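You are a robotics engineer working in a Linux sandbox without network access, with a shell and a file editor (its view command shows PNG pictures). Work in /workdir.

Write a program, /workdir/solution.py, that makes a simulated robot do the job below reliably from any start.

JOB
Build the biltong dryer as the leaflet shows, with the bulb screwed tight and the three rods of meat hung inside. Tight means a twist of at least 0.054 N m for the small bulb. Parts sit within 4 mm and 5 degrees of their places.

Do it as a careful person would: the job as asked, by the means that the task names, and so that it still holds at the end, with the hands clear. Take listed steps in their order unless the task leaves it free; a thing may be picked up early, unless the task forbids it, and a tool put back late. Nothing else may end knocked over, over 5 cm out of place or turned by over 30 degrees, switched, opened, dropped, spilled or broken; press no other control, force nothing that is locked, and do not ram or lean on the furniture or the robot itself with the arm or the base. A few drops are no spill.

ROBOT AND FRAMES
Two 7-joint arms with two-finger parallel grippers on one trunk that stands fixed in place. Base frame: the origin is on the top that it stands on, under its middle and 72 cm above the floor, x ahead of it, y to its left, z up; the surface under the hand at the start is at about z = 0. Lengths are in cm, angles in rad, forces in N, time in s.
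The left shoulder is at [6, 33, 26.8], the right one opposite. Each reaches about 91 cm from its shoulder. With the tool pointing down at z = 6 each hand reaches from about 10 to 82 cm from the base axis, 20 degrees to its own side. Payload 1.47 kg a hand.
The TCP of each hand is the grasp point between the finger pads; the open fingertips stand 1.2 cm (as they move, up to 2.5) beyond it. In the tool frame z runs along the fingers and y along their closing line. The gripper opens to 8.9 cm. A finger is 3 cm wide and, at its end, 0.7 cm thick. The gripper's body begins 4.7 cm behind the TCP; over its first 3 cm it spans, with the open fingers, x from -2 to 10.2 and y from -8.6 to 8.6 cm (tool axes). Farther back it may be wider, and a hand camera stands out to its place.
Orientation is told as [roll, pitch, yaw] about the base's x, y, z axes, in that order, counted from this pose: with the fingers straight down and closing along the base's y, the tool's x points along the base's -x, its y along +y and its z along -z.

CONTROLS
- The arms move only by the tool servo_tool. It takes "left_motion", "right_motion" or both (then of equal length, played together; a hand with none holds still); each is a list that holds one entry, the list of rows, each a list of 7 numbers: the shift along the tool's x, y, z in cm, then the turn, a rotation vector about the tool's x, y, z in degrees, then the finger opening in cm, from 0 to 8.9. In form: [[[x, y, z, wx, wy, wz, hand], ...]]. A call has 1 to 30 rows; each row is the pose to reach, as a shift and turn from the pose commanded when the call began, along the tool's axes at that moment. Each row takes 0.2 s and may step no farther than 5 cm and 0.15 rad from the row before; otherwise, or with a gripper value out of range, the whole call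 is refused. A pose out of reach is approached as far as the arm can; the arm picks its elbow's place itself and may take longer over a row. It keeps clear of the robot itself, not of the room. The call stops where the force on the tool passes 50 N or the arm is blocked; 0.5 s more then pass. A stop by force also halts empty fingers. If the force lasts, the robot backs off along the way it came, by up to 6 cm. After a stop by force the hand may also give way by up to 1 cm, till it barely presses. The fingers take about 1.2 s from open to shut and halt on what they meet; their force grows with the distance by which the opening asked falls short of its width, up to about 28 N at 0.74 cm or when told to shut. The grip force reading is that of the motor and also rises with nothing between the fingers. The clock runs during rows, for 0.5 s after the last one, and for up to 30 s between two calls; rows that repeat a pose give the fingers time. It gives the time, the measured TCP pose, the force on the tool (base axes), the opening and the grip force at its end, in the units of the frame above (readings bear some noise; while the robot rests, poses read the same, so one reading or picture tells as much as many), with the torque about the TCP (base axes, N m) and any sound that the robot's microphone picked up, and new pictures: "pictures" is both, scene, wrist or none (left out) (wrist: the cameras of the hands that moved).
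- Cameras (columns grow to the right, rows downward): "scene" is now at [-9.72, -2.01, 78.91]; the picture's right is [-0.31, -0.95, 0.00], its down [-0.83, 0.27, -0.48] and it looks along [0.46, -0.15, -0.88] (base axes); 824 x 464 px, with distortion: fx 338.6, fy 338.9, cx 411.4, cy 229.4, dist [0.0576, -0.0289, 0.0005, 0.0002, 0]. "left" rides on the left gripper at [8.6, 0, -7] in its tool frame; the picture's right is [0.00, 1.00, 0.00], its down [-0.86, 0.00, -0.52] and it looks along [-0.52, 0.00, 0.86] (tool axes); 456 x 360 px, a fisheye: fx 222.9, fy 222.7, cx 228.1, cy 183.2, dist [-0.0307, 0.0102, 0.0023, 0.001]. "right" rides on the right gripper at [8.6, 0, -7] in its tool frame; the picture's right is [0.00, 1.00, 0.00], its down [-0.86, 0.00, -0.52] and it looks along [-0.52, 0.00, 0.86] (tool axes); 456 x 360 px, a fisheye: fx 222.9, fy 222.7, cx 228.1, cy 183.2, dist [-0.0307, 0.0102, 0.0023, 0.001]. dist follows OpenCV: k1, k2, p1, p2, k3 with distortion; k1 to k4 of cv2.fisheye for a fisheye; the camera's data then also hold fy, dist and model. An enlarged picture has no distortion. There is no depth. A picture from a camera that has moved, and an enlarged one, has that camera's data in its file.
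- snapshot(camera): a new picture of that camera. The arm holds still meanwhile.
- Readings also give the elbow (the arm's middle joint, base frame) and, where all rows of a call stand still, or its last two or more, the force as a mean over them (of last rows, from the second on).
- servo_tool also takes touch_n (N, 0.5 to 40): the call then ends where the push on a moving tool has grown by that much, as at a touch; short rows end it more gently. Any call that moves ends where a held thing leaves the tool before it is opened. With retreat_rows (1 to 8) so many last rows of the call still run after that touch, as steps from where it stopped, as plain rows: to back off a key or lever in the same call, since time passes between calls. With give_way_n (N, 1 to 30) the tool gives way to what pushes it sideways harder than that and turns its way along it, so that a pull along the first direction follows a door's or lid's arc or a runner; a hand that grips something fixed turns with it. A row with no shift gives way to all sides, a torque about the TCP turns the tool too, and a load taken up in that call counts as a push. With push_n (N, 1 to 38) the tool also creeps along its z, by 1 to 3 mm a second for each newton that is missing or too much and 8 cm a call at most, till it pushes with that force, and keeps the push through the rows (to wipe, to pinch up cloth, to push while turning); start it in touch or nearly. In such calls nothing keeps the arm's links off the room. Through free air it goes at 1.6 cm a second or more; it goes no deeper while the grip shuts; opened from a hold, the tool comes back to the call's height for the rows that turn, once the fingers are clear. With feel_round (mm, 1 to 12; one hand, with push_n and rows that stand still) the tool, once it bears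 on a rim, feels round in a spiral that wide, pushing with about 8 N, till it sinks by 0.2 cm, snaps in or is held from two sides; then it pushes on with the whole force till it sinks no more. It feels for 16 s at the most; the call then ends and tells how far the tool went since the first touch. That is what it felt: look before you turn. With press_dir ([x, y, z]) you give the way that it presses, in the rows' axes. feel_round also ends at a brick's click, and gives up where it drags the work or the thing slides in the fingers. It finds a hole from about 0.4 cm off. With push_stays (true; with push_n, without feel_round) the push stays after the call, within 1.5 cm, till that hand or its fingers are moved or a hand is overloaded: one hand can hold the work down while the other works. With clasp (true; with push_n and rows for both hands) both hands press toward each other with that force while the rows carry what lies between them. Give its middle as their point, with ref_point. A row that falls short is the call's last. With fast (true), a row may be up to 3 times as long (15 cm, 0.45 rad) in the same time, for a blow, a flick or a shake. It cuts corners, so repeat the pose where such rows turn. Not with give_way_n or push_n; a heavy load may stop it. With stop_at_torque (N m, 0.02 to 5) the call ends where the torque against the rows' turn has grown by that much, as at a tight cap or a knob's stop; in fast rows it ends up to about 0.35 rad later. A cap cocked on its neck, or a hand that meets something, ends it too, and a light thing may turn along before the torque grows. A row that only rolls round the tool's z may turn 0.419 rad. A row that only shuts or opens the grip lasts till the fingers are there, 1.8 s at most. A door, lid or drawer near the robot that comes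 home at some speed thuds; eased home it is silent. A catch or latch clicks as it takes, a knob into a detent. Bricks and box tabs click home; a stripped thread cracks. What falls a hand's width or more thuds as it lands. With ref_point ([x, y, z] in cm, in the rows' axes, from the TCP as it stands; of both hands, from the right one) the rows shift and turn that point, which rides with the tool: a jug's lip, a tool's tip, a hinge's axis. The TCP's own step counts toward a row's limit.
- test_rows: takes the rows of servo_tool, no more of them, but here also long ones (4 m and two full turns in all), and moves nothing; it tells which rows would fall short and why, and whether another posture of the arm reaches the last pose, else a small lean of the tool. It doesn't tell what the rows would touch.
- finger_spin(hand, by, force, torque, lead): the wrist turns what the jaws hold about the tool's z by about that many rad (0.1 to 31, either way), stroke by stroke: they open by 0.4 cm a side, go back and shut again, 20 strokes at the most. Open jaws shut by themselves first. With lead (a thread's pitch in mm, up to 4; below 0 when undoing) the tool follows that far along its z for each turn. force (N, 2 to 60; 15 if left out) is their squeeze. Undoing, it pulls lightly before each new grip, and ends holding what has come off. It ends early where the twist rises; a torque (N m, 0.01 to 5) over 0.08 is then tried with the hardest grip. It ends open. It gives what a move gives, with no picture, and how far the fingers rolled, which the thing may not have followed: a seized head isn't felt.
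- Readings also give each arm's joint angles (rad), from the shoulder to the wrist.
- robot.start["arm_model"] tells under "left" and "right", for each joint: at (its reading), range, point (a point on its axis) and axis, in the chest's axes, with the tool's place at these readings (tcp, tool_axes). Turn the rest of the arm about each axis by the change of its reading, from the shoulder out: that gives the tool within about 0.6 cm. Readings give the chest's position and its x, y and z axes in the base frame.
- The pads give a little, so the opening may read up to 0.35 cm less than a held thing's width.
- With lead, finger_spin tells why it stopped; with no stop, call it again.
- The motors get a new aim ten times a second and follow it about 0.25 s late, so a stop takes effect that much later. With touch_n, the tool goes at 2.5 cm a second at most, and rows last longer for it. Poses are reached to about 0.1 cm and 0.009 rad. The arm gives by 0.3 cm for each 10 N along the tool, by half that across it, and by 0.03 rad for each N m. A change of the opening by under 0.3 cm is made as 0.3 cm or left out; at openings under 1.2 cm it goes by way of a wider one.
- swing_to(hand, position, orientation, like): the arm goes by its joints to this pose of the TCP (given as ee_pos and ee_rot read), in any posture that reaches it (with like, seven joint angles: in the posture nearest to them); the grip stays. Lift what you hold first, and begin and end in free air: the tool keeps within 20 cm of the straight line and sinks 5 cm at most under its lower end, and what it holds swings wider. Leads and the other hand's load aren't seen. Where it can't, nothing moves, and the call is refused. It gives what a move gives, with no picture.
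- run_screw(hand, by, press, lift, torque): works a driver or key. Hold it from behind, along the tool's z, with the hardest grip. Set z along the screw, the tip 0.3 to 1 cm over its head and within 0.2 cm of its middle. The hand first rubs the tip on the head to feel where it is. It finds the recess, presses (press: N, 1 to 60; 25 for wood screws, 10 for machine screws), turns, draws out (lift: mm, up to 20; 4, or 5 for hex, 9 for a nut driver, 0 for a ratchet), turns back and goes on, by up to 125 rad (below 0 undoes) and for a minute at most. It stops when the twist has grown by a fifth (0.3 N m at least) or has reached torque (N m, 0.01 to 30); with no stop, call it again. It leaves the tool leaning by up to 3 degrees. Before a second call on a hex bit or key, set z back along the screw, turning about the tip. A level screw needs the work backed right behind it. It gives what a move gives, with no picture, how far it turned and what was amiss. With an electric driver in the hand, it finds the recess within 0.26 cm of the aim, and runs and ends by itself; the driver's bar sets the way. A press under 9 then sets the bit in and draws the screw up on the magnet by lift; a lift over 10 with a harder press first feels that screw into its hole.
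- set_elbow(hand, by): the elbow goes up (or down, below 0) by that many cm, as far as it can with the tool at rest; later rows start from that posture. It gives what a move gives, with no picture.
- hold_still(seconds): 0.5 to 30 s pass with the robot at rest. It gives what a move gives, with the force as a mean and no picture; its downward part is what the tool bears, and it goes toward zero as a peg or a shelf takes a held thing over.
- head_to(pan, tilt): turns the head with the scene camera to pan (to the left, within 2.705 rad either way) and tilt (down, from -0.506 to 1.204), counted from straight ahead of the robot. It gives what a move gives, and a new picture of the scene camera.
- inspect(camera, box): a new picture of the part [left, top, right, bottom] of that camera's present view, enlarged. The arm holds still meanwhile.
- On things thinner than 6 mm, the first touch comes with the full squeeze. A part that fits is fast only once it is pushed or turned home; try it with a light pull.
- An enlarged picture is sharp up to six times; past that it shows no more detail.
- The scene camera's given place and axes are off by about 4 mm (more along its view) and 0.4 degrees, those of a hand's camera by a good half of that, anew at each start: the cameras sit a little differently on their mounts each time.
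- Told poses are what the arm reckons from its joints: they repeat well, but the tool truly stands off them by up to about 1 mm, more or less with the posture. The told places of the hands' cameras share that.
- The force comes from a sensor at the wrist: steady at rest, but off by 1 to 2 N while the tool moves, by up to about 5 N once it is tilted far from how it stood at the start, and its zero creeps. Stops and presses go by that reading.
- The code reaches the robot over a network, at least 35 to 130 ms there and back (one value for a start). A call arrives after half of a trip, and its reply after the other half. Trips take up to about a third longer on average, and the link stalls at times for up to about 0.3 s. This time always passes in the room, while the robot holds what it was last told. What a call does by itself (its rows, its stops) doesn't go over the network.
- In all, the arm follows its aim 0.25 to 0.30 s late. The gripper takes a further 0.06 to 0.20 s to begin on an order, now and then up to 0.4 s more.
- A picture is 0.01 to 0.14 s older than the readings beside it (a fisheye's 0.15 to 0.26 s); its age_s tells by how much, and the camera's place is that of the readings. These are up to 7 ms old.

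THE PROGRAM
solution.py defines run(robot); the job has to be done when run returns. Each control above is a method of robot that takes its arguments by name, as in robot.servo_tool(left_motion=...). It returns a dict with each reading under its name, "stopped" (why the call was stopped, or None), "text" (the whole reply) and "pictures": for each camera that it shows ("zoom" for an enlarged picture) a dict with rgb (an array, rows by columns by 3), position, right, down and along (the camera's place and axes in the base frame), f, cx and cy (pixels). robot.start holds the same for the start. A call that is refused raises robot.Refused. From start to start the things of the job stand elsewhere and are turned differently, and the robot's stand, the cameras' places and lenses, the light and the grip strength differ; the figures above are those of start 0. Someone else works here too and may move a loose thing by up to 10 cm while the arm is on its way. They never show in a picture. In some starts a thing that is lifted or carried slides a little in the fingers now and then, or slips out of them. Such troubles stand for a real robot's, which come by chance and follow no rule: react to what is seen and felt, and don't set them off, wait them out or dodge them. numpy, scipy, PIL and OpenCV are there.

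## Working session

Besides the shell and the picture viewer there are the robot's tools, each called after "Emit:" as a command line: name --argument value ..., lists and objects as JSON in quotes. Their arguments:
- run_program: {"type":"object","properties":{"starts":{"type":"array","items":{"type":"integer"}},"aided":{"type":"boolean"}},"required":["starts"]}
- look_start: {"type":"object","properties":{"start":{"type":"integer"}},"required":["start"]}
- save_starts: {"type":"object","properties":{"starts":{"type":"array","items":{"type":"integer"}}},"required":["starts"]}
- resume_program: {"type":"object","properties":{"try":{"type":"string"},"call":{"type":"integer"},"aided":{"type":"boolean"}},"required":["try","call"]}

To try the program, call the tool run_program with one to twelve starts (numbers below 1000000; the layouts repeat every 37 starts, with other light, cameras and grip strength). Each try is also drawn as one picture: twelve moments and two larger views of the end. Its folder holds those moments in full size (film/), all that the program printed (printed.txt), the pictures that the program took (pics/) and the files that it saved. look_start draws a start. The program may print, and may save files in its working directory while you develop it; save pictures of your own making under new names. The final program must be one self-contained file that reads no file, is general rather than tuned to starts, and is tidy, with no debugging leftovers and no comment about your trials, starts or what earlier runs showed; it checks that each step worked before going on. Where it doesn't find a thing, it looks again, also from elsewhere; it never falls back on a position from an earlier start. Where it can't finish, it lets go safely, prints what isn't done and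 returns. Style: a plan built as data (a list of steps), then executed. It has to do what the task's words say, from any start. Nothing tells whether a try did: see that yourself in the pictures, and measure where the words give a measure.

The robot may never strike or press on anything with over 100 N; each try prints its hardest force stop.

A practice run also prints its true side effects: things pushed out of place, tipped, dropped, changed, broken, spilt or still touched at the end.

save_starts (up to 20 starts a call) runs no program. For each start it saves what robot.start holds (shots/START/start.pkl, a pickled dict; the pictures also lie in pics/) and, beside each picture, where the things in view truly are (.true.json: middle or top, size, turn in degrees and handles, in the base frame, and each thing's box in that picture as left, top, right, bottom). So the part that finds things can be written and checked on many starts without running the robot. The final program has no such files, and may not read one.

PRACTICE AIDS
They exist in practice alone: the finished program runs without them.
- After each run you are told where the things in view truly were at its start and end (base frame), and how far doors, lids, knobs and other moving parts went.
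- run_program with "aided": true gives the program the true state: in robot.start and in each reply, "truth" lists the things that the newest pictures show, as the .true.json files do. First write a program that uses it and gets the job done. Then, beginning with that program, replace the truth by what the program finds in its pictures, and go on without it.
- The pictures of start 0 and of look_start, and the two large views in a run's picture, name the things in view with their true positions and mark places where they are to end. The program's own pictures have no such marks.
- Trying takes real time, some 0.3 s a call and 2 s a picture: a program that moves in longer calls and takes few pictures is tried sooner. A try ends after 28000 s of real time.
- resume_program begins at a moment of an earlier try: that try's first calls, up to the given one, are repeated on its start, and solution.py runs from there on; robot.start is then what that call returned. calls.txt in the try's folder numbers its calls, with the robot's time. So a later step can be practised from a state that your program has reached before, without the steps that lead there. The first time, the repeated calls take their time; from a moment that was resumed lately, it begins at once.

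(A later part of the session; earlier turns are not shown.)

Emit:
run_program --starts '[0,1,2,3,5,7,8,9,12,16,18,20]' --aided true

```text
start 0: the program ran to its end; ended at 799 s after 412 calls; force stops 0; side effects: none; picture: runs/055_start0/film.png
truly, at the start (base frame, cm): dryer base middle [31.0, -13.5, 2.2], turned -90.0 degrees; bulb guard middle [14.9, 19.5, 3.3], turned 173.0 degrees; drip dish middle [19.7, 35.7, 1.7], turned -165.0 degrees; end board middle [48.1, 23.0, 8.1], turned 180.0 degrees; window pane middle [39.5, 23.0, 7.4], turned -90.0 degrees; drip dish middle [32.5, 38.8, 1.8], turned 174.0 degrees; end board middle [52.7, 23.0, 8.1], turned 180.0 degrees; window pane middle [43.7, 23.0, 7.4], turned -90.0 degrees; rod of biltong middle [44.6, -51.1, 8.6], turned -88.0 degrees; rod of biltong middle [48.8, -51.0, 8.6], turned -88.0 degrees; rod of biltong middle [53.0, -50.8, 8.6], turned -88.0 degrees; dryer lid middle [23.8, -55.3, 2.3], turned -5.0 degrees; round fan middle [25.5, 16.0, 2.2], turned -90.0 degrees; small bulb middle [34.1, 19.0, 3.3], turned -90.0 degrees; biltong dryer leaflet middle [53.3, -14.1, 13.3], turned -89.0 degrees; panel rack middle [38.5, 23.0, 1.6], turned -90.0 degrees
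truly, at the end (base frame, cm): dryer base middle [31.0, -13.5, 2.2], turned -90.0 degrees; bulb guard middle [14.9, 19.5, 3.3], turned 173.0 degrees; drip dish middle [19.7, 35.7, 1.7], turned -165.0 degrees; end board middle [31.3, -25.0, 8.4], turned 90.0 degrees; window pane middle [36.7, -13.5, 9.1], turned -90.0 degrees; drip dish middle [32.5, 38.9, 1.8], turned 174.0 degrees; end board middle [31.2, -2.0, 8.4], turned -90.0 degrees; window pane middle [25.8, -13.5, 9.1], turned 90.0 degrees; rod of biltong middle [44.6, -51.1, 8.6], turned -88.0 degrees; rod of biltong middle [48.8, -51.0, 8.6], turned -88.0 degrees; rod of biltong middle [53.0, -50.8, 8.6], turned -88.0 degrees; dryer lid middle [23.8, -55.3, 2.3], turned -5.0 degrees; round fan middle [25.5, 16.0, 2.2], turned -90.0 degrees; small bulb middle [34.1, 19.0, 3.3], turned -90.0 degrees; rod stand middle [39.6, -51.3, 7.1], turned -88.0 degrees; panel rack middle [38.5, 23.0, 1.6], turned -90.0 degrees
DROP end board (48.66 22.86 12.83 y0.1 t0.3) call 62
SLIP end board (48.68 22.92 15.06 y0.1 t0.4) 129.0
stand the right board in its slot: the end board slipped from the fingers
stand the right board in its slot: the end board was not where it had been
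RECOVERED 4
DROP end board (52.20 22.84 14.85 y0.2 t0.3) call 137
SLIP end board (52.20 22.74 17.09 y0.1 t0.4) 274.8
stand the left board in its slot: the end board slipped from the fingers
RECOVERED 5
DROP pane (39.89 22.94 11.66 y0.0 t0.3) call 180
SLIP pane (39.87 22.91 13.89 y-0.1 t0.3) 336.3
slide the far pane down its grooves: the pane slipped from the fingers
slide the far pane down its grooves: the pane was not where it had been
slide the far pane down its grooves: the pane was not where it had been
RECOVERED 6
DROP pane (28.69 -11.10 18.53 y-0.0 t0.1) call 308
SLIP pane (25.62 -13.49 20.51 y-0.2 t0.3) 605.6
slide the near pane down its grooves: the pane slipped from the fingers
RECOVERED 7

start 1: the program ran to its end; ended at 502 s after 293 calls; force stops 0; side effects: none; picture: runs/055_start1/film.png
truly, at the start (base frame, cm): dryer base middle [31.0, -13.5, 2.2], turned -90.0 degrees; bulb guard middle [61.7, 23.4, 3.3], turned -132.0 degrees; drip dish middle [26.2, 39.8, 1.7], turned -177.0 degrees; end board middle [48.1, 23.0, 8.1], turned 180.0 degrees; window pane middle [39.5, 23.0, 7.4], turned -90.0 degrees; drip dish middle [27.6, 29.1, 2.0], turned 97.0 degrees; end board middle [52.7, 23.0, 8.1], turned 180.0 degrees; window pane middle [43.7, 23.0, 7.4], turned -90.0 degrees; rod of biltong middle [36.4, -54.1, 8.6], turned -89.0 degrees; rod of biltong middle [40.6, -54.0, 8.6], turned -89.0 degrees; rod of biltong middle [44.8, -53.9, 8.6], turned -89.0 degrees; dryer lid middle [16.5, -60.1, 2.3], turned -23.0 degrees; round fan middle [18.9, 16.8, 1.5], turned 45.0 degrees; small bulb middle [34.1, 19.0, 3.3], turned -90.0 degrees; biltong dryer leaflet middle [55.7, -14.8, 13.3], turned -87.0 degrees; panel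 rack middle [38.5, 23.0, 1.6], turned -90.0 degrees
truly, at the end (base frame, cm): dryer base middle [31.0, -13.5, 2.2], turned -90.0 degrees; bulb guard middle [61.7, 23.4, 3.3], turned -132.0 degrees; drip dish middle [26.2, 39.8, 1.7], turned -177.0 degrees; end board middle [31.2, -25.0, 8.4], turned 90.0 degrees; window pane middle [39.5, 23.1, 7.4], turned -90.0 degrees; drip dish middle [27.6, 29.1, 2.0], turned 97.0 degrees; end board middle [29.7, 7.8, 2.6], turned 157.0 degrees; window pane middle [43.7, 23.0, 7.4], turned -90.0 degrees; rod of biltong middle [36.4, -54.1, 8.6], turned -89.0 degrees; rod of biltong middle [40.6, -54.0, 8.6], turned -89.0 degrees; rod of biltong middle [44.8, -53.9, 8.6], turned -89.0 degrees; dryer lid middle [16.5, -60.1, 2.3], turned -23.0 degrees; round fan middle [18.9, 16.8, 1.5], turned 45.0 degrees; small bulb middle [34.1, 19.0, 3.3], turned -90.0 degrees; rod stand middle [31.4, -54.2, 7.1], turned -89.0 degrees; panel rack middle [38.5, 23.0, 1.6], turned -90.0 degrees
DROP end board (45.24 15.01 16.70 y-18.9 t0.1) call 60
SLIP end board (44.38 13.02 18.69 y-23.6 t0.3) 125.2
stand the right board in its slot: the end board slipped from the fingers
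RECOVERED 4
DROP end board (31.15 -2.08 16.73 y90.0 t0.1) call 121
SLIP end board (31.21 -2.12 14.88 y90.0 t0.1) 243.9
stand the left board in its slot: the end board slipped from the fingers
stand the left board in its slot: neither hand can take the end board to its place
stand the left board in its slot: neither hand can take the end board to its place
GIVE UP 5 the end board is nowhere to be seen

start 2: the program ran to its end; ended at 362 s after 181 calls; force stops 0; side effects: none; picture: runs/055_start2/film.png
truly, at the start (base frame, cm): dryer base middle [26.0, -8.5, 2.2], turned -90.0 degrees; bulb guard middle [56.9, 26.6, 3.3], turned 130.0 degrees; drip dish middle [22.3, 25.5, 2.0], turned 164.0 degrees; end board middle [43.1, 28.0, 8.1], turned 180.0 degrees; window pane middle [34.5, 28.0, 7.4], turned -90.0 degrees; drip dish middle [25.6, 48.0, 1.3], turned 72.0 degrees; end board middle [47.7, 28.0, 8.1], turned 180.0 degrees; window pane middle [38.7, 28.0, 7.4], turned -90.0 degrees; rod of biltong middle [37.4, -47.9, 8.6], turned -98.0 degrees; rod of biltong middle [41.6, -48.4, 8.6], turned -98.0 degrees; rod of biltong middle [45.7, -49.0, 8.6], turned -98.0 degrees; dryer lid middle [24.3, -46.0, 2.3], turned -98.0 degrees; round fan middle [4.4, 21.6, 1.5], turned -60.0 degrees; small bulb middle [29.1, 24.0, 3.3], turned -90.0 degrees; biltong dryer leaflet middle [48.5, -8.5, 13.3], turned -90.0 degrees; panel rack middle [33.5, 28.0, 1.6], turned -90.0 degrees
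truly, at the end (base frame, cm): dryer base middle [26.0, -8.5, 2.2], turned -90.0 degrees; bulb guard middle [56.9, 26.6, 3.3], turned 130.0 degrees; drip dish middle [22.2, 25.4, 2.0], turned 164.0 degrees; end board middle [45.1, 28.1, 9.8], turned -180.0 degrees; window pane middle [34.4, 28.0, 7.4], turned -90.0 degrees; drip dish middle [25.6, 48.0, 1.3], turned 72.0 degrees; end board middle [47.8, 28.0, 8.1], turned -180.0 degrees; window pane middle [38.6, 28.0, 7.4], turned -90.0 degrees; rod of biltong middle [37.4, -47.9, 8.6], turned -98.0 degrees; rod of biltong middle [41.6, -48.4, 8.6], turned -98.0 degrees; rod of biltong middle [45.7, -49.0, 8.6], turned -98.0 degrees; dryer lid middle [24.3, -46.0, 2.3], turned -98.0 degrees; round fan middle [4.4, 21.6, 1.5], turned -60.0 degrees; small bulb middle [29.0, 24.0, 3.3], turned -90.0 degrees; rod stand middle [32.5, -47.2, 7.1], turned -98.0 degrees; panel rack middle [33.4, 28.0, 1.6], turned -90.0 degrees
DROP end board (42.52 28.00 15.49 y0.1 t0.2) call 57
SLIP end board (42.46 28.00 17.71 y0.0 t0.2) 121.6
stand the right board in its slot: the end board slipped from the fingers
stand the right board in its slot: the end board was not where it had been
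stand the right board in its slot: the end board was not where it had been
GIVE UP 4 the end board is nowhere to be seen

start 3: the program ran to its end; ended at 517 s after 287 calls; force stops 0; side effects: none; picture: runs/055_start3/film.png
truly, at the start (base frame, cm): dryer base middle [31.0, -13.5, 2.2], turned -90.0 degrees; bulb guard middle [11.3, 20.9, 3.3], turned -50.0 degrees; drip dish middle [23.9, 37.5, 1.9], turned 76.0 degrees; end board middle [48.1, 23.0, 8.1], turned 180.0 degrees; window pane middle [39.5, 23.0, 7.4], turned -90.0 degrees; drip dish middle [27.3, 25.0, 2.0], turned -90.0 degrees; end board middle [52.7, 23.0, 8.1], turned 180.0 degrees; window pane middle [43.7, 23.0, 7.4], turned -90.0 degrees; rod of biltong middle [42.3, -54.1, 8.6], turned -81.0 degrees; rod of biltong middle [46.5, -53.5, 8.6], turned -81.0 degrees; rod of biltong middle [50.6, -52.8, 8.6], turned -81.0 degrees; dryer lid middle [29.3, -56.2, 2.3], turned -81.0 degrees; round fan middle [25.5, 16.0, 2.2], turned -90.0 degrees; small bulb middle [34.1, 19.0, 3.3], turned -90.0 degrees; biltong dryer leaflet middle [54.0, -15.0, 13.3], turned -87.0 degrees; panel rack middle [38.5, 23.0, 1.6], turned -90.0 degrees
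truly, at the end (base frame, cm): dryer base middle [31.0, -13.5, 2.2], turned -90.0 degrees; bulb guard middle [11.3, 20.9, 3.3], turned -50.0 degrees; drip dish middle [23.9, 37.5, 1.9], turned 76.0 degrees; end board middle [31.2, -25.0, 8.4], turned 90.0 degrees; window pane middle [39.5, 23.0, 7.4], turned -90.0 degrees; drip dish middle [27.3, 25.0, 2.0], turned -90.0 degrees; end board middle [63.2, 22.6, 0.6], turned 172.0 degrees; window pane middle [43.5, 23.0, 7.4], turned -90.0 degrees; rod of biltong middle [42.3, -54.1, 8.6], turned -81.0 degrees; rod of biltong middle [46.5, -53.5, 8.6], turned -81.0 degrees; rod of biltong middle [50.6, -52.8, 8.6], turned -81.0 degrees; dryer lid middle [29.3, -56.2, 2.3], turned -81.0 degrees; round fan middle [25.5, 16.0, 2.2], turned -90.0 degrees; small bulb middle [34.1, 19.0, 3.3], turned -90.0 degrees; rod stand middle [37.4, -54.9, 7.1], turned -81.0 degrees; panel rack middle [38.5, 23.0, 1.6], turned -90.0 degrees
DROP end board (48.51 22.99 12.74 y0.1 t0.3) call 62
SLIP end board (48.49 22.96 15.01 y0.1 t0.2) 125.0
stand the right board in its slot: the end board slipped from the fingers
stand the right board in its slot: the end board was not where it had been
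RECOVERED 4
DROP end board (53.35 22.87 15.47 y0.1 t0.3) call 140
SLIP end board (53.26 22.85 17.69 y0.2 t0.6) 266.7
stand the left board in its slot: the end board slipped from the fingers
stand the left board in its slot: the end board was not where it had been
stand the left board in its slot: neither hand can take the end board to its place
stand the left board in its slot: neither hand can take the end board to its place
GIVE UP 5 the end board is nowhere to be seen

start 5: the program ran to its end; ended at 385 s after 197 calls; force stops 0; side effects: none; picture: runs/055_start5/film.png
truly, at the start (base frame, cm): dryer base middle [31.0, -8.5, 2.2], turned -90.0 degrees; bulb guard middle [33.3, 17.0, 4.0], turned -90.0 degrees; drip dish middle [24.6, 43.0, 1.9], turned -56.0 degrees; end board middle [48.1, 28.0, 8.1], turned 180.0 degrees; window pane middle [39.5, 28.0, 7.4], turned -90.0 degrees; drip dish middle [17.0, 22.7, 1.3], turned -11.0 degrees; end board middle [52.7, 28.0, 8.1], turned 180.0 degrees; window pane middle [43.7, 28.0, 7.4], turned -90.0 degrees; rod of biltong middle [45.9, -50.5, 8.6], turned -104.0 degrees; rod of biltong middle [49.9, -51.6, 8.6], turned -104.0 degrees; rod of biltong middle [54.0, -52.6, 8.6], turned -104.0 degrees; dryer lid middle [34.2, -51.1, 2.3], turned -99.0 degrees; round fan middle [34.7, 36.1, 2.2], turned -88.0 degrees; small bulb middle [34.1, 24.0, 3.3], turned -90.0 degrees; biltong dryer leaflet middle [53.5, -8.5, 13.3], turned -90.0 degrees; panel rack middle [38.5, 28.0, 1.6], turned -90.0 degrees
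truly, at the end (base frame, cm): dryer base middle [31.0, -8.5, 2.2], turned -90.0 degrees; bulb guard middle [33.3, 17.0, 4.0], turned -90.0 degrees; drip dish middle [24.6, 43.0, 1.9], turned -56.0 degrees; end board middle [35.6, 0.7, 3.0], turned -32.0 degrees; window pane middle [39.5, 28.0, 7.4], turned -90.0 degrees; drip dish middle [17.0, 22.7, 1.3], turned -11.0 degrees; end board middle [52.7, 28.0, 8.1], turned 180.0 degrees; window pane middle [43.7, 28.0, 7.4], turned -90.0 degrees; rod of biltong middle [45.9, -50.5, 8.6], turned -104.0 degrees; rod of biltong middle [49.9, -51.6, 8.6], turned -104.0 degrees; rod of biltong middle [54.0, -52.6, 8.6], turned -104.0 degrees; dryer lid middle [34.2, -51.1, 2.3], turned -99.0 degrees; round fan middle [34.7, 36.1, 2.2], turned -88.0 degrees; small bulb middle [34.1, 24.0, 3.3], turned -90.0 degrees; rod stand middle [41.0, -49.3, 7.1], turned -104.0 degrees; panel rack middle [38.5, 28.0, 1.6], turned -90.0 degrees
DROP end board (38.35 -3.56 16.74 y-64.8 t0.1) call 59
SLIP end board (37.30 -6.65 18.78 y-69.9 t0.2) 124.6
stand the right board in its slot: the end board slipped from the fingers
stand the right board in its slot: neither hand can take the end board to its place
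stand the right board in its slot: the end board was not where it had been
GIVE UP 4 the end board is nowhere to be seen

start 7: the program ran to its end; ended at 647 s after 491 calls; force stops 0; side effects: none; picture: runs/055_start7/film.png
truly, at the start (base frame, cm): dryer base middle [26.0, -13.5, 2.2], turned -90.0 degrees; bulb guard middle [22.1, 15.4, 4.0], turned -73.0 degrees; drip dish middle [22.0, 39.6, 1.7], turned 104.0 degrees; end board middle [43.1, 23.0, 8.1], turned 180.0 degrees; window pane middle [34.5, 23.0, 7.4], turned -90.0 degrees; drip dish middle [22.3, 25.0, 2.0], turned -90.0 degrees; end board middle [47.7, 23.0, 8.1], turned 180.0 degrees; window pane middle [38.7, 23.0, 7.4], turned -90.0 degrees; rod of biltong middle [47.5, -52.3, 8.6], turned -96.0 degrees; rod of biltong middle [51.7, -52.8, 8.6], turned -96.0 degrees; rod of biltong middle [55.9, -53.2, 8.6], turned -96.0 degrees; dryer lid middle [26.2, -54.7, 2.3], turned -25.0 degrees; round fan middle [5.7, 14.7, 1.5], turned -95.0 degrees; small bulb middle [29.1, 19.0, 3.3], turned -90.0 degrees; biltong dryer leaflet middle [47.8, -13.7, 13.3], turned -91.0 degrees; panel rack middle [33.5, 23.0, 1.6], turned -90.0 degrees
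truly, at the end (base frame, cm): dryer base middle [26.0, -13.5, 2.2], turned -90.0 degrees; bulb guard middle [22.1, 15.4, 4.0], turned -73.0 degrees; drip dish middle [22.0, 39.6, 1.7], turned 104.0 degrees; end board middle [26.1, -25.0, 8.4], turned 90.0 degrees; window pane middle [37.2, 22.8, 9.6], turned -90.0 degrees; drip dish middle [22.3, 25.0, 2.0], turned -90.0 degrees; end board middle [26.2, -2.0, 8.4], turned -90.0 degrees; window pane middle [38.8, 23.0, 7.4], turned -90.0 degrees; rod of biltong middle [47.5, -52.3, 8.6], turned -96.0 degrees; rod of biltong middle [51.7, -52.8, 8.6], turned -96.0 degrees; rod of biltong middle [55.9, -53.2, 8.6], turned -96.0 degrees; dryer lid middle [26.2, -54.7, 2.3], turned -25.0 degrees; round fan middle [5.7, 14.7, 1.5], turned -95.0 degrees; small bulb middle [29.1, 19.0, 3.3], turned -90.0 degrees; panel rack middle [33.5, 23.0, 1.6], turned -90.0 degrees; rod stand middle [42.6, -51.8, 7.1], turned -96.0 degrees
DROP pane (35.19 23.07 12.41 y-0.1 t0.4) call 112
SLIP pane (35.20 23.13 14.63 y-0.1 t0.4) 190.4
slide the far pane down its grooves: the pane slipped from the fingers
slide the far pane down its grooves: the pane was not where it had been
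slide the far pane down its grooves: the pane was not where it had been
slide the far pane down its grooves: neither hand can take the pane to its place
slide the far pane down its grooves: neither hand can take the pane to its place
slide the far pane down its grooves: neither hand can take the pane to its place
slide the far pane down its grooves: neither hand can take the pane to its place
slide the far pane down its grooves: neither hand can take the pane to its place
GIVE UP 6 too many attempts have failed

start 8: the program ran to its end; ended at 446 s after 216 calls; force stops 0; side effects: none; picture: runs/055_start8/film.png
truly, at the start (base frame, cm): dryer base middle [31.0, -13.5, 2.2], turned -90.0 degrees; bulb guard middle [33.2, 14.0, 4.0], turned -93.0 degrees; drip dish middle [20.1, 37.5, 1.7], turned 54.0 degrees; end board middle [48.4, 24.4, 8.1], turned 177.0 degrees; window pane middle [39.8, 24.7, 7.4], turned -93.0 degrees; drip dish middle [31.4, 34.8, 2.0], turned 29.0 degrees; end board middle [53.0, 24.2, 8.1], turned 177.0 degrees; window pane middle [44.0, 24.6, 7.4], turned -93.0 degrees; rod of biltong middle [42.9, -53.4, 8.6], turned -99.0 degrees; rod of biltong middle [47.1, -54.1, 8.6], turned -99.0 degrees; rod of biltong middle [51.2, -54.7, 8.6], turned -99.0 degrees; dryer lid middle [29.9, -51.3, 2.3], turned -99.0 degrees; round fan middle [25.5, 18.4, 2.2], turned -93.0 degrees; small bulb middle [34.3, 21.0, 3.3], turned -93.0 degrees; biltong dryer leaflet middle [52.9, -13.0, 13.3], turned -88.0 degrees; panel rack middle [38.8, 24.8, 1.6], turned -93.0 degrees
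truly, at the end (base frame, cm): dryer base middle [31.0, -13.5, 2.2], turned -90.0 degrees; bulb guard middle [33.2, 14.0, 4.0], turned -93.0 degrees; drip dish middle [20.1, 37.5, 1.7], turned 54.0 degrees; end board middle [44.9, -0.2, 5.8], turned -179.0 degrees; window pane middle [39.9, 24.7, 7.4], turned -92.0 degrees; drip dish middle [31.4, 34.8, 2.0], turned 29.0 degrees; end board middle [53.0, 24.2, 8.1], turned 178.0 degrees; window pane middle [44.1, 24.6, 7.4], turned -92.0 degrees; rod of biltong middle [42.9, -53.4, 8.6], turned -99.0 degrees; rod of biltong middle [47.1, -54.1, 8.6], turned -99.0 degrees; rod of biltong middle [51.2, -54.7, 8.6], turned -99.0 degrees; dryer lid middle [29.9, -51.3, 2.3], turned -99.0 degrees; round fan middle [25.6, 18.4, 2.2], turned -93.0 degrees; small bulb middle [34.3, 21.0, 3.3], turned -93.0 degrees; rod stand middle [38.0, -52.6, 7.1], turned -99.0 degrees; panel rack middle [38.9, 24.8, 1.6], turned -92.0 degrees
DROP end board (43.73 9.69 16.86 y-34.8 t0.2) call 61
SLIP end board (43.06 7.46 18.87 y-39.3 t0.2) 130.5
stand the right board in its slot: the end board slipped from the fingers
stand the right board in its slot: the end board was not where it had been
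stand the right board in its slot: the end board was not where it had been
GIVE UP 4 the end board is nowhere to be seen

start 9: the program ran to its end; ended at 478 s after 249 calls; force stops 0; side effects: none; picture: runs/055_start9/film.png
truly, at the start (base frame, cm): dryer base middle [31.1, 1.5, 2.2], turned -90.0 degrees; bulb guard middle [34.1, 28.4, 4.0], turned -90.0 degrees; drip dish middle [34.0, 51.2, 2.0], turned -28.0 degrees; end board middle [49.0, 39.3, 8.1], turned 180.0 degrees; window pane middle [40.4, 39.4, 7.4], turned -90.0 degrees; drip dish middle [25.5, 39.1, 2.0], turned -91.0 degrees; end board middle [53.6, 39.3, 8.1], turned 180.0 degrees; window pane middle [44.6, 39.3, 7.4], turned -90.0 degrees; rod of biltong middle [47.1, -39.5, 8.6], turned -102.0 degrees; rod of biltong middle [51.2, -40.3, 8.6], turned -102.0 degrees; rod of biltong middle [55.3, -41.2, 8.6], turned -102.0 degrees; dryer lid middle [25.8, -40.5, 2.1], turned 82.0 degrees; round fan middle [22.5, 52.4, 2.1], turned 122.0 degrees; small bulb middle [35.0, 35.4, 3.3], turned -90.0 degrees; biltong dryer leaflet middle [56.0, 1.3, 13.3], turned -87.0 degrees; panel rack middle [39.4, 39.4, 1.6], turned -90.0 degrees
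truly, at the end (base frame, cm): dryer base middle [31.1, 1.5, 2.2], turned -90.0 degrees; bulb guard middle [34.1, 28.4, 4.0], turned -90.0 degrees; drip dish middle [33.9, 51.2, 2.0], turned -28.0 degrees; end board middle [31.2, -10.0, 8.4], turned 90.0 degrees; window pane middle [40.4, 39.4, 7.4], turned -90.0 degrees; drip dish middle [25.5, 39.1, 2.0], turned -91.0 degrees; end board middle [20.2, 13.4, 8.2], turned -87.0 degrees; window pane middle [44.6, 39.3, 7.4], turned -90.0 degrees; rod of biltong middle [47.1, -39.5, 8.6], turned -102.0 degrees; rod of biltong middle [51.2, -40.3, 8.6], turned -102.0 degrees; rod of biltong middle [55.3, -41.2, 8.6], turned -102.0 degrees; dryer lid middle [25.8, -40.5, 2.1], turned 82.0 degrees; round fan middle [22.5, 52.4, 2.1], turned 122.0 degrees; small bulb middle [35.0, 35.4, 3.3], turned -90.0 degrees; rod stand middle [42.2, -38.5, 7.1], turned -102.0 degrees; panel rack middle [39.4, 39.4, 1.6], turned -90.0 degrees
DROP end board (31.22 -10.02 16.73 y-90.0 t0.0) call 65
SLIP end board (31.31 -10.10 15.05 y-89.8 t0.2) 139.6
stand the right board in its slot: the end board slipped from the fingers
RECOVERED 4
DROP end board (31.24 12.98 16.74 y89.9 t0.1) call 120
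SLIP end board (31.17 13.00 14.91 y90.0 t0.2) 221.3
stand the left board in its slot: the end board slipped from the fingers
stand the left board in its slot: neither hand can take the end board to its place
stand the left board in its slot: neither hand can take the end board to its place
GIVE UP 5 the end board is nowhere to be seen

start 12: the program ran to its end; ended at 373 s after 188 calls; force stops 0; side effects: none; picture: runs/055_start12/film.png
truly, at the start (base frame, cm): dryer base middle [26.1, -8.5, 2.2], turned -90.0 degrees; bulb guard middle [28.7, 17.5, 4.0], turned -91.0 degrees; drip dish middle [26.8, 45.5, 1.7], turned 175.0 degrees; end board middle [43.6, 28.3, 8.1], turned 179.0 degrees; window pane middle [35.0, 28.5, 7.4], turned -91.0 degrees; drip dish middle [22.8, 30.6, 2.0], turned -91.0 degrees; end board middle [48.2, 28.3, 8.1], turned 179.0 degrees; window pane middle [39.2, 28.4, 7.4], turned -91.0 degrees; rod of biltong middle [36.1, -48.5, 8.6], turned -87.0 degrees; rod of biltong middle [40.3, -48.3, 8.6], turned -87.0 degrees; rod of biltong middle [44.5, -48.1, 8.6], turned -87.0 degrees; dryer lid middle [15.1, -53.7, 2.3], turned 157.0 degrees; round fan middle [16.4, 21.6, 1.9], turned -157.0 degrees; small bulb middle [29.6, 24.5, 3.3], turned -91.0 degrees; biltong dryer leaflet middle [49.9, -8.4, 13.3], turned -89.0 degrees; panel rack middle [34.0, 28.5, 1.6], turned -91.0 degrees
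truly, at the end (base frame, cm): dryer base middle [26.1, -8.5, 2.2], turned -90.0 degrees; bulb guard middle [28.7, 17.5, 4.0], turned -91.0 degrees; drip dish middle [26.8, 45.5, 1.7], turned 175.0 degrees; end board middle [33.8, -20.2, 3.0], turned -7.0 degrees; window pane middle [35.0, 28.5, 7.4], turned -91.0 degrees; drip dish middle [22.8, 30.6, 2.0], turned -91.0 degrees; end board middle [48.2, 28.3, 8.1], turned 179.0 degrees; window pane middle [39.2, 28.4, 7.4], turned -91.0 degrees; rod of biltong middle [36.1, -48.5, 8.6], turned -87.0 degrees; rod of biltong middle [40.3, -48.3, 8.6], turned -87.0 degrees; rod of biltong middle [44.5, -48.1, 8.6], turned -87.0 degrees; dryer lid middle [15.1, -53.7, 2.3], turned 157.0 degrees; round fan middle [16.4, 21.6, 1.9], turned -157.0 degrees; small bulb middle [29.6, 24.5, 3.3], turned -91.0 degrees; rod stand middle [31.1, -48.7, 7.1], turned -87.0 degrees; panel rack middle [34.0, 28.5, 1.6], turned -91.0 degrees
DROP end board (30.18 -13.67 16.81 y-80.5 t0.1) call 57
SLIP end board (28.42 -16.91 18.90 y-84.9 t0.1) 125.4
stand the right board in its slot: the end board slipped from the fingers
stand the right board in its slot: neither hand can take the end board to its place
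stand the right board in its slot: the end board was not where it had been
GIVE UP 4 the end board is nowhere to be seen

start 16: the program ran to its end; ended at 501 s after 261 calls; force stops 0; side effects: none; picture: runs/055_start16/film.png
truly, at the start (base frame, cm): dryer base middle [31.0, -8.5, 2.2], turned -90.0 degrees; bulb guard middle [33.3, 37.1, 4.0], turned -91.0 degrees; drip dish middle [30.4, 46.1, 1.3], turned 108.0 degrees; end board middle [48.1, 28.0, 8.1], turned 180.0 degrees; window pane middle [39.5, 28.0, 7.4], turned -90.0 degrees; drip dish middle [26.6, 24.8, 2.0], turned -96.0 degrees; end board middle [52.7, 28.0, 8.1], turned 180.0 degrees; window pane middle [43.7, 28.0, 7.4], turned -90.0 degrees; rod of biltong middle [42.5, -46.2, 8.6], turned -90.0 degrees; rod of biltong middle [46.7, -46.1, 8.6], turned -90.0 degrees; rod of biltong middle [50.9, -46.1, 8.6], turned -90.0 degrees; dryer lid middle [29.1, -51.8, 2.3], turned -109.0 degrees; round fan middle [6.1, 18.9, 1.5], turned -134.0 degrees; small bulb middle [34.1, 24.0, 3.3], turned -90.0 degrees; panel rack middle [38.5, 28.0, 1.6], turned -90.0 degrees; biltong dryer leaflet middle [55.4, -9.4, 13.3], turned -91.0 degrees
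truly, at the end (base frame, cm): dryer base middle [31.0, -8.5, 2.2], turned -90.0 degrees; bulb guard middle [33.3, 37.1, 4.0], turned -91.0 degrees; drip dish middle [30.4, 46.1, 1.3], turned 108.0 degrees; end board middle [31.2, -20.0, 8.4], turned 90.0 degrees; window pane middle [39.5, 28.0, 7.4], turned -90.0 degrees; drip dish middle [26.6, 24.8, 2.0], turned -96.0 degrees; end board middle [48.5, 29.2, 9.1], turned 180.0 degrees; window pane middle [43.5, 28.0, 7.4], turned -90.0 degrees; rod of biltong middle [42.5, -46.2, 8.6], turned -90.0 degrees; rod of biltong middle [46.7, -46.1, 8.6], turned -90.0 degrees; rod of biltong middle [50.9, -46.1, 8.6], turned -90.0 degrees; dryer lid middle [29.1, -51.8, 2.3], turned -109.0 degrees; round fan middle [6.1, 18.9, 1.5], turned -134.0 degrees; small bulb middle [34.1, 24.0, 3.3], turned -90.0 degrees; rod stand middle [37.5, -46.2, 7.1], turned -90.0 degrees; panel rack middle [38.5, 28.0, 1.6], turned -90.0 degrees
DROP end board (39.20 -0.55 16.55 y-60.1 t0.0) call 57
SLIP end board (47.95 28.09 18.25 y0.0 t0.1) 118.2
stand the right board in its slot: the end board slipped from the fingers
stand the right board in its slot: the end board was not where it had been
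SLIP end board (48.15 28.21 16.79 y-0.0 t18.2) 203.0
stand the right board in its slot: the end board slipped from the fingers
RECOVERED 4
DROP end board (53.13 28.08 14.28 y-0.2 t0.2) call 137
SLIP end board (53.09 28.13 16.44 y-0.3 t0.5) 264.7
stand the left board in its slot: the end board slipped from the fingers
stand the left board in its slot: the end board was not where it had been
stand the left board in its slot: the end board was not where it had been
GIVE UP 5 the end board is nowhere to be seen

start 18: the program ran to its end; ended at 406 s after 246 calls; force stops 0; side effects: none; picture: runs/055_start18/film.png
truly, at the start (base frame, cm): dryer base middle [27.5, 11.4, 2.2], turned -90.0 degrees; bulb guard middle [30.9, 30.8, 3.3], turned 111.0 degrees; drip dish middle [24.5, 62.9, 1.9], turned 155.0 degrees; end board middle [43.1, 48.0, 8.1], turned -180.0 degrees; window pane middle [34.5, 48.0, 7.4], turned -90.0 degrees; drip dish middle [19.6, 41.3, 2.0], turned -173.0 degrees; end board middle [47.7, 48.0, 8.1], turned -180.0 degrees; window pane middle [38.7, 48.0, 7.4], turned -90.0 degrees; rod of biltong middle [41.4, -27.3, 8.6], turned -90.0 degrees; rod of biltong middle [45.6, -27.3, 8.6], turned -90.0 degrees; rod of biltong middle [49.8, -27.2, 8.6], turned -90.0 degrees; dryer lid middle [28.2, -27.4, 2.3], turned -90.0 degrees; round fan middle [6.3, 56.3, 1.5], turned 143.0 degrees; small bulb middle [29.1, 44.0, 3.3], turned -90.0 degrees; biltong dryer leaflet middle [51.4, 10.4, 13.3], turned -98.0 degrees; panel rack middle [33.5, 48.0, 1.6], turned -90.0 degrees
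truly, at the end (base frame, cm): dryer base middle [27.5, 11.4, 2.2], turned -90.0 degrees; bulb guard middle [30.9, 30.8, 3.3], turned 111.0 degrees; drip dish middle [24.5, 62.8, 1.9], turned 155.0 degrees; end board middle [27.8, -0.1, 8.4], turned 91.0 degrees; window pane middle [33.3, 11.4, 9.1], turned 90.0 degrees; drip dish middle [19.7, 41.3, 2.0], turned -173.0 degrees; end board middle [27.6, 22.9, 8.4], turned -90.0 degrees; window pane middle [22.3, 11.3, 9.1], turned 90.0 degrees; rod of biltong middle [41.4, -27.3, 8.6], turned -90.0 degrees; rod of biltong middle [45.6, -27.3, 8.6], turned -90.0 degrees; rod of biltong middle [49.8, -27.2, 8.6], turned -90.0 degrees; dryer lid middle [28.2, -27.4, 2.3], turned -90.0 degrees; round fan middle [6.3, 56.3, 1.5], turned 143.0 degrees; small bulb middle [29.2, 44.0, 3.3], turned -90.0 degrees; rod stand middle [36.4, -27.3, 7.1], turned -90.0 degrees; panel rack middle [33.6, 48.0, 1.6], turned -90.0 degrees
DROP pane (37.67 41.20 18.58 y0.2 t0.3) call 146
SLIP pane (38.62 37.55 20.61 y0.3 t0.1) 211.4
slide the far pane down its grooves: the pane slipped from the fingers
RECOVERED 6
DROP pane (34.07 20.94 18.65 y0.3 t0.6) call 212
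SLIP pane (38.94 48.16 15.33 y0.0 t1.3) 342.2
slide the near pane down its grooves: the pane slipped from the fingers
RECOVERED 7

start 20: the program ran to its end; ended at 281 s after 153 calls; force stops 0; side effects: none; picture: runs/055_start20/film.png
truly, at the start (base frame, cm): dryer base middle [31.0, -3.5, 2.2], turned -90.0 degrees; bulb guard middle [61.2, 29.1, 3.3], turned -50.0 degrees; drip dish middle [20.3, 49.6, 1.7], turned 179.0 degrees; end board middle [48.1, 33.0, 8.1], turned 180.0 degrees; window pane middle [39.5, 33.0, 7.4], turned -90.0 degrees; drip dish middle [27.3, 35.0, 2.0], turned -90.0 degrees; end board middle [52.7, 33.0, 8.1], turned 180.0 degrees; window pane middle [43.7, 33.0, 7.4], turned -90.0 degrees; rod of biltong middle [48.6, -44.0, 8.6], turned -98.0 degrees; rod of biltong middle [52.7, -44.7, 8.6], turned -98.0 degrees; rod of biltong middle [56.9, -45.3, 8.6], turned -98.0 degrees; dryer lid middle [38.7, -46.6, 2.3], turned -99.0 degrees; round fan middle [17.3, 26.9, 1.5], turned -13.0 degrees; small bulb middle [34.1, 29.0, 3.3], turned -90.0 degrees; panel rack middle [38.5, 33.0, 1.6], turned -90.0 degrees; biltong dryer leaflet middle [53.8, -3.4, 13.3], turned -90.0 degrees
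truly, at the end (base frame, cm): dryer base middle [31.0, -3.5, 2.2], turned -90.0 degrees; bulb guard middle [61.2, 29.1, 3.3], turned -50.0 degrees; drip dish middle [20.3, 49.6, 1.7], turned 179.0 degrees; end board middle [45.7, 27.9, 10.5], turned 171.0 degrees; window pane middle [39.5, 33.0, 7.4], turned -90.0 degrees; drip dish middle [27.3, 35.0, 2.0], turned -90.0 degrees; end board middle [52.7, 33.0, 8.1], turned -180.0 degrees; window pane middle [43.6, 33.0, 7.4], turned -90.0 degrees; rod of biltong middle [48.6, -44.0, 8.6], turned -98.0 degrees; rod of biltong middle [52.7, -44.7, 8.6], turned -98.0 degrees; rod of biltong middle [56.9, -45.3, 8.6], turned -98.0 degrees; dryer lid middle [38.7, -46.6, 2.3], turned -99.0 degrees; round fan middle [17.3, 26.9, 1.5], turned -13.0 degrees; small bulb middle [34.1, 29.0, 3.3], turned -90.0 degrees; panel rack middle [38.5, 33.0, 1.6], turned -90.0 degrees; rod stand middle [43.6, -43.3, 7.1], turned -98.0 degrees
DROP end board (45.94 25.80 16.81 y-15.0 t0.1) call 62
SLIP end board (45.14 23.47 18.80 y-19.7 t0.3) 127.0
stand the right board in its slot: the end board slipped from the fingers
GIVE UP 4 the end board is nowhere to be seen
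```

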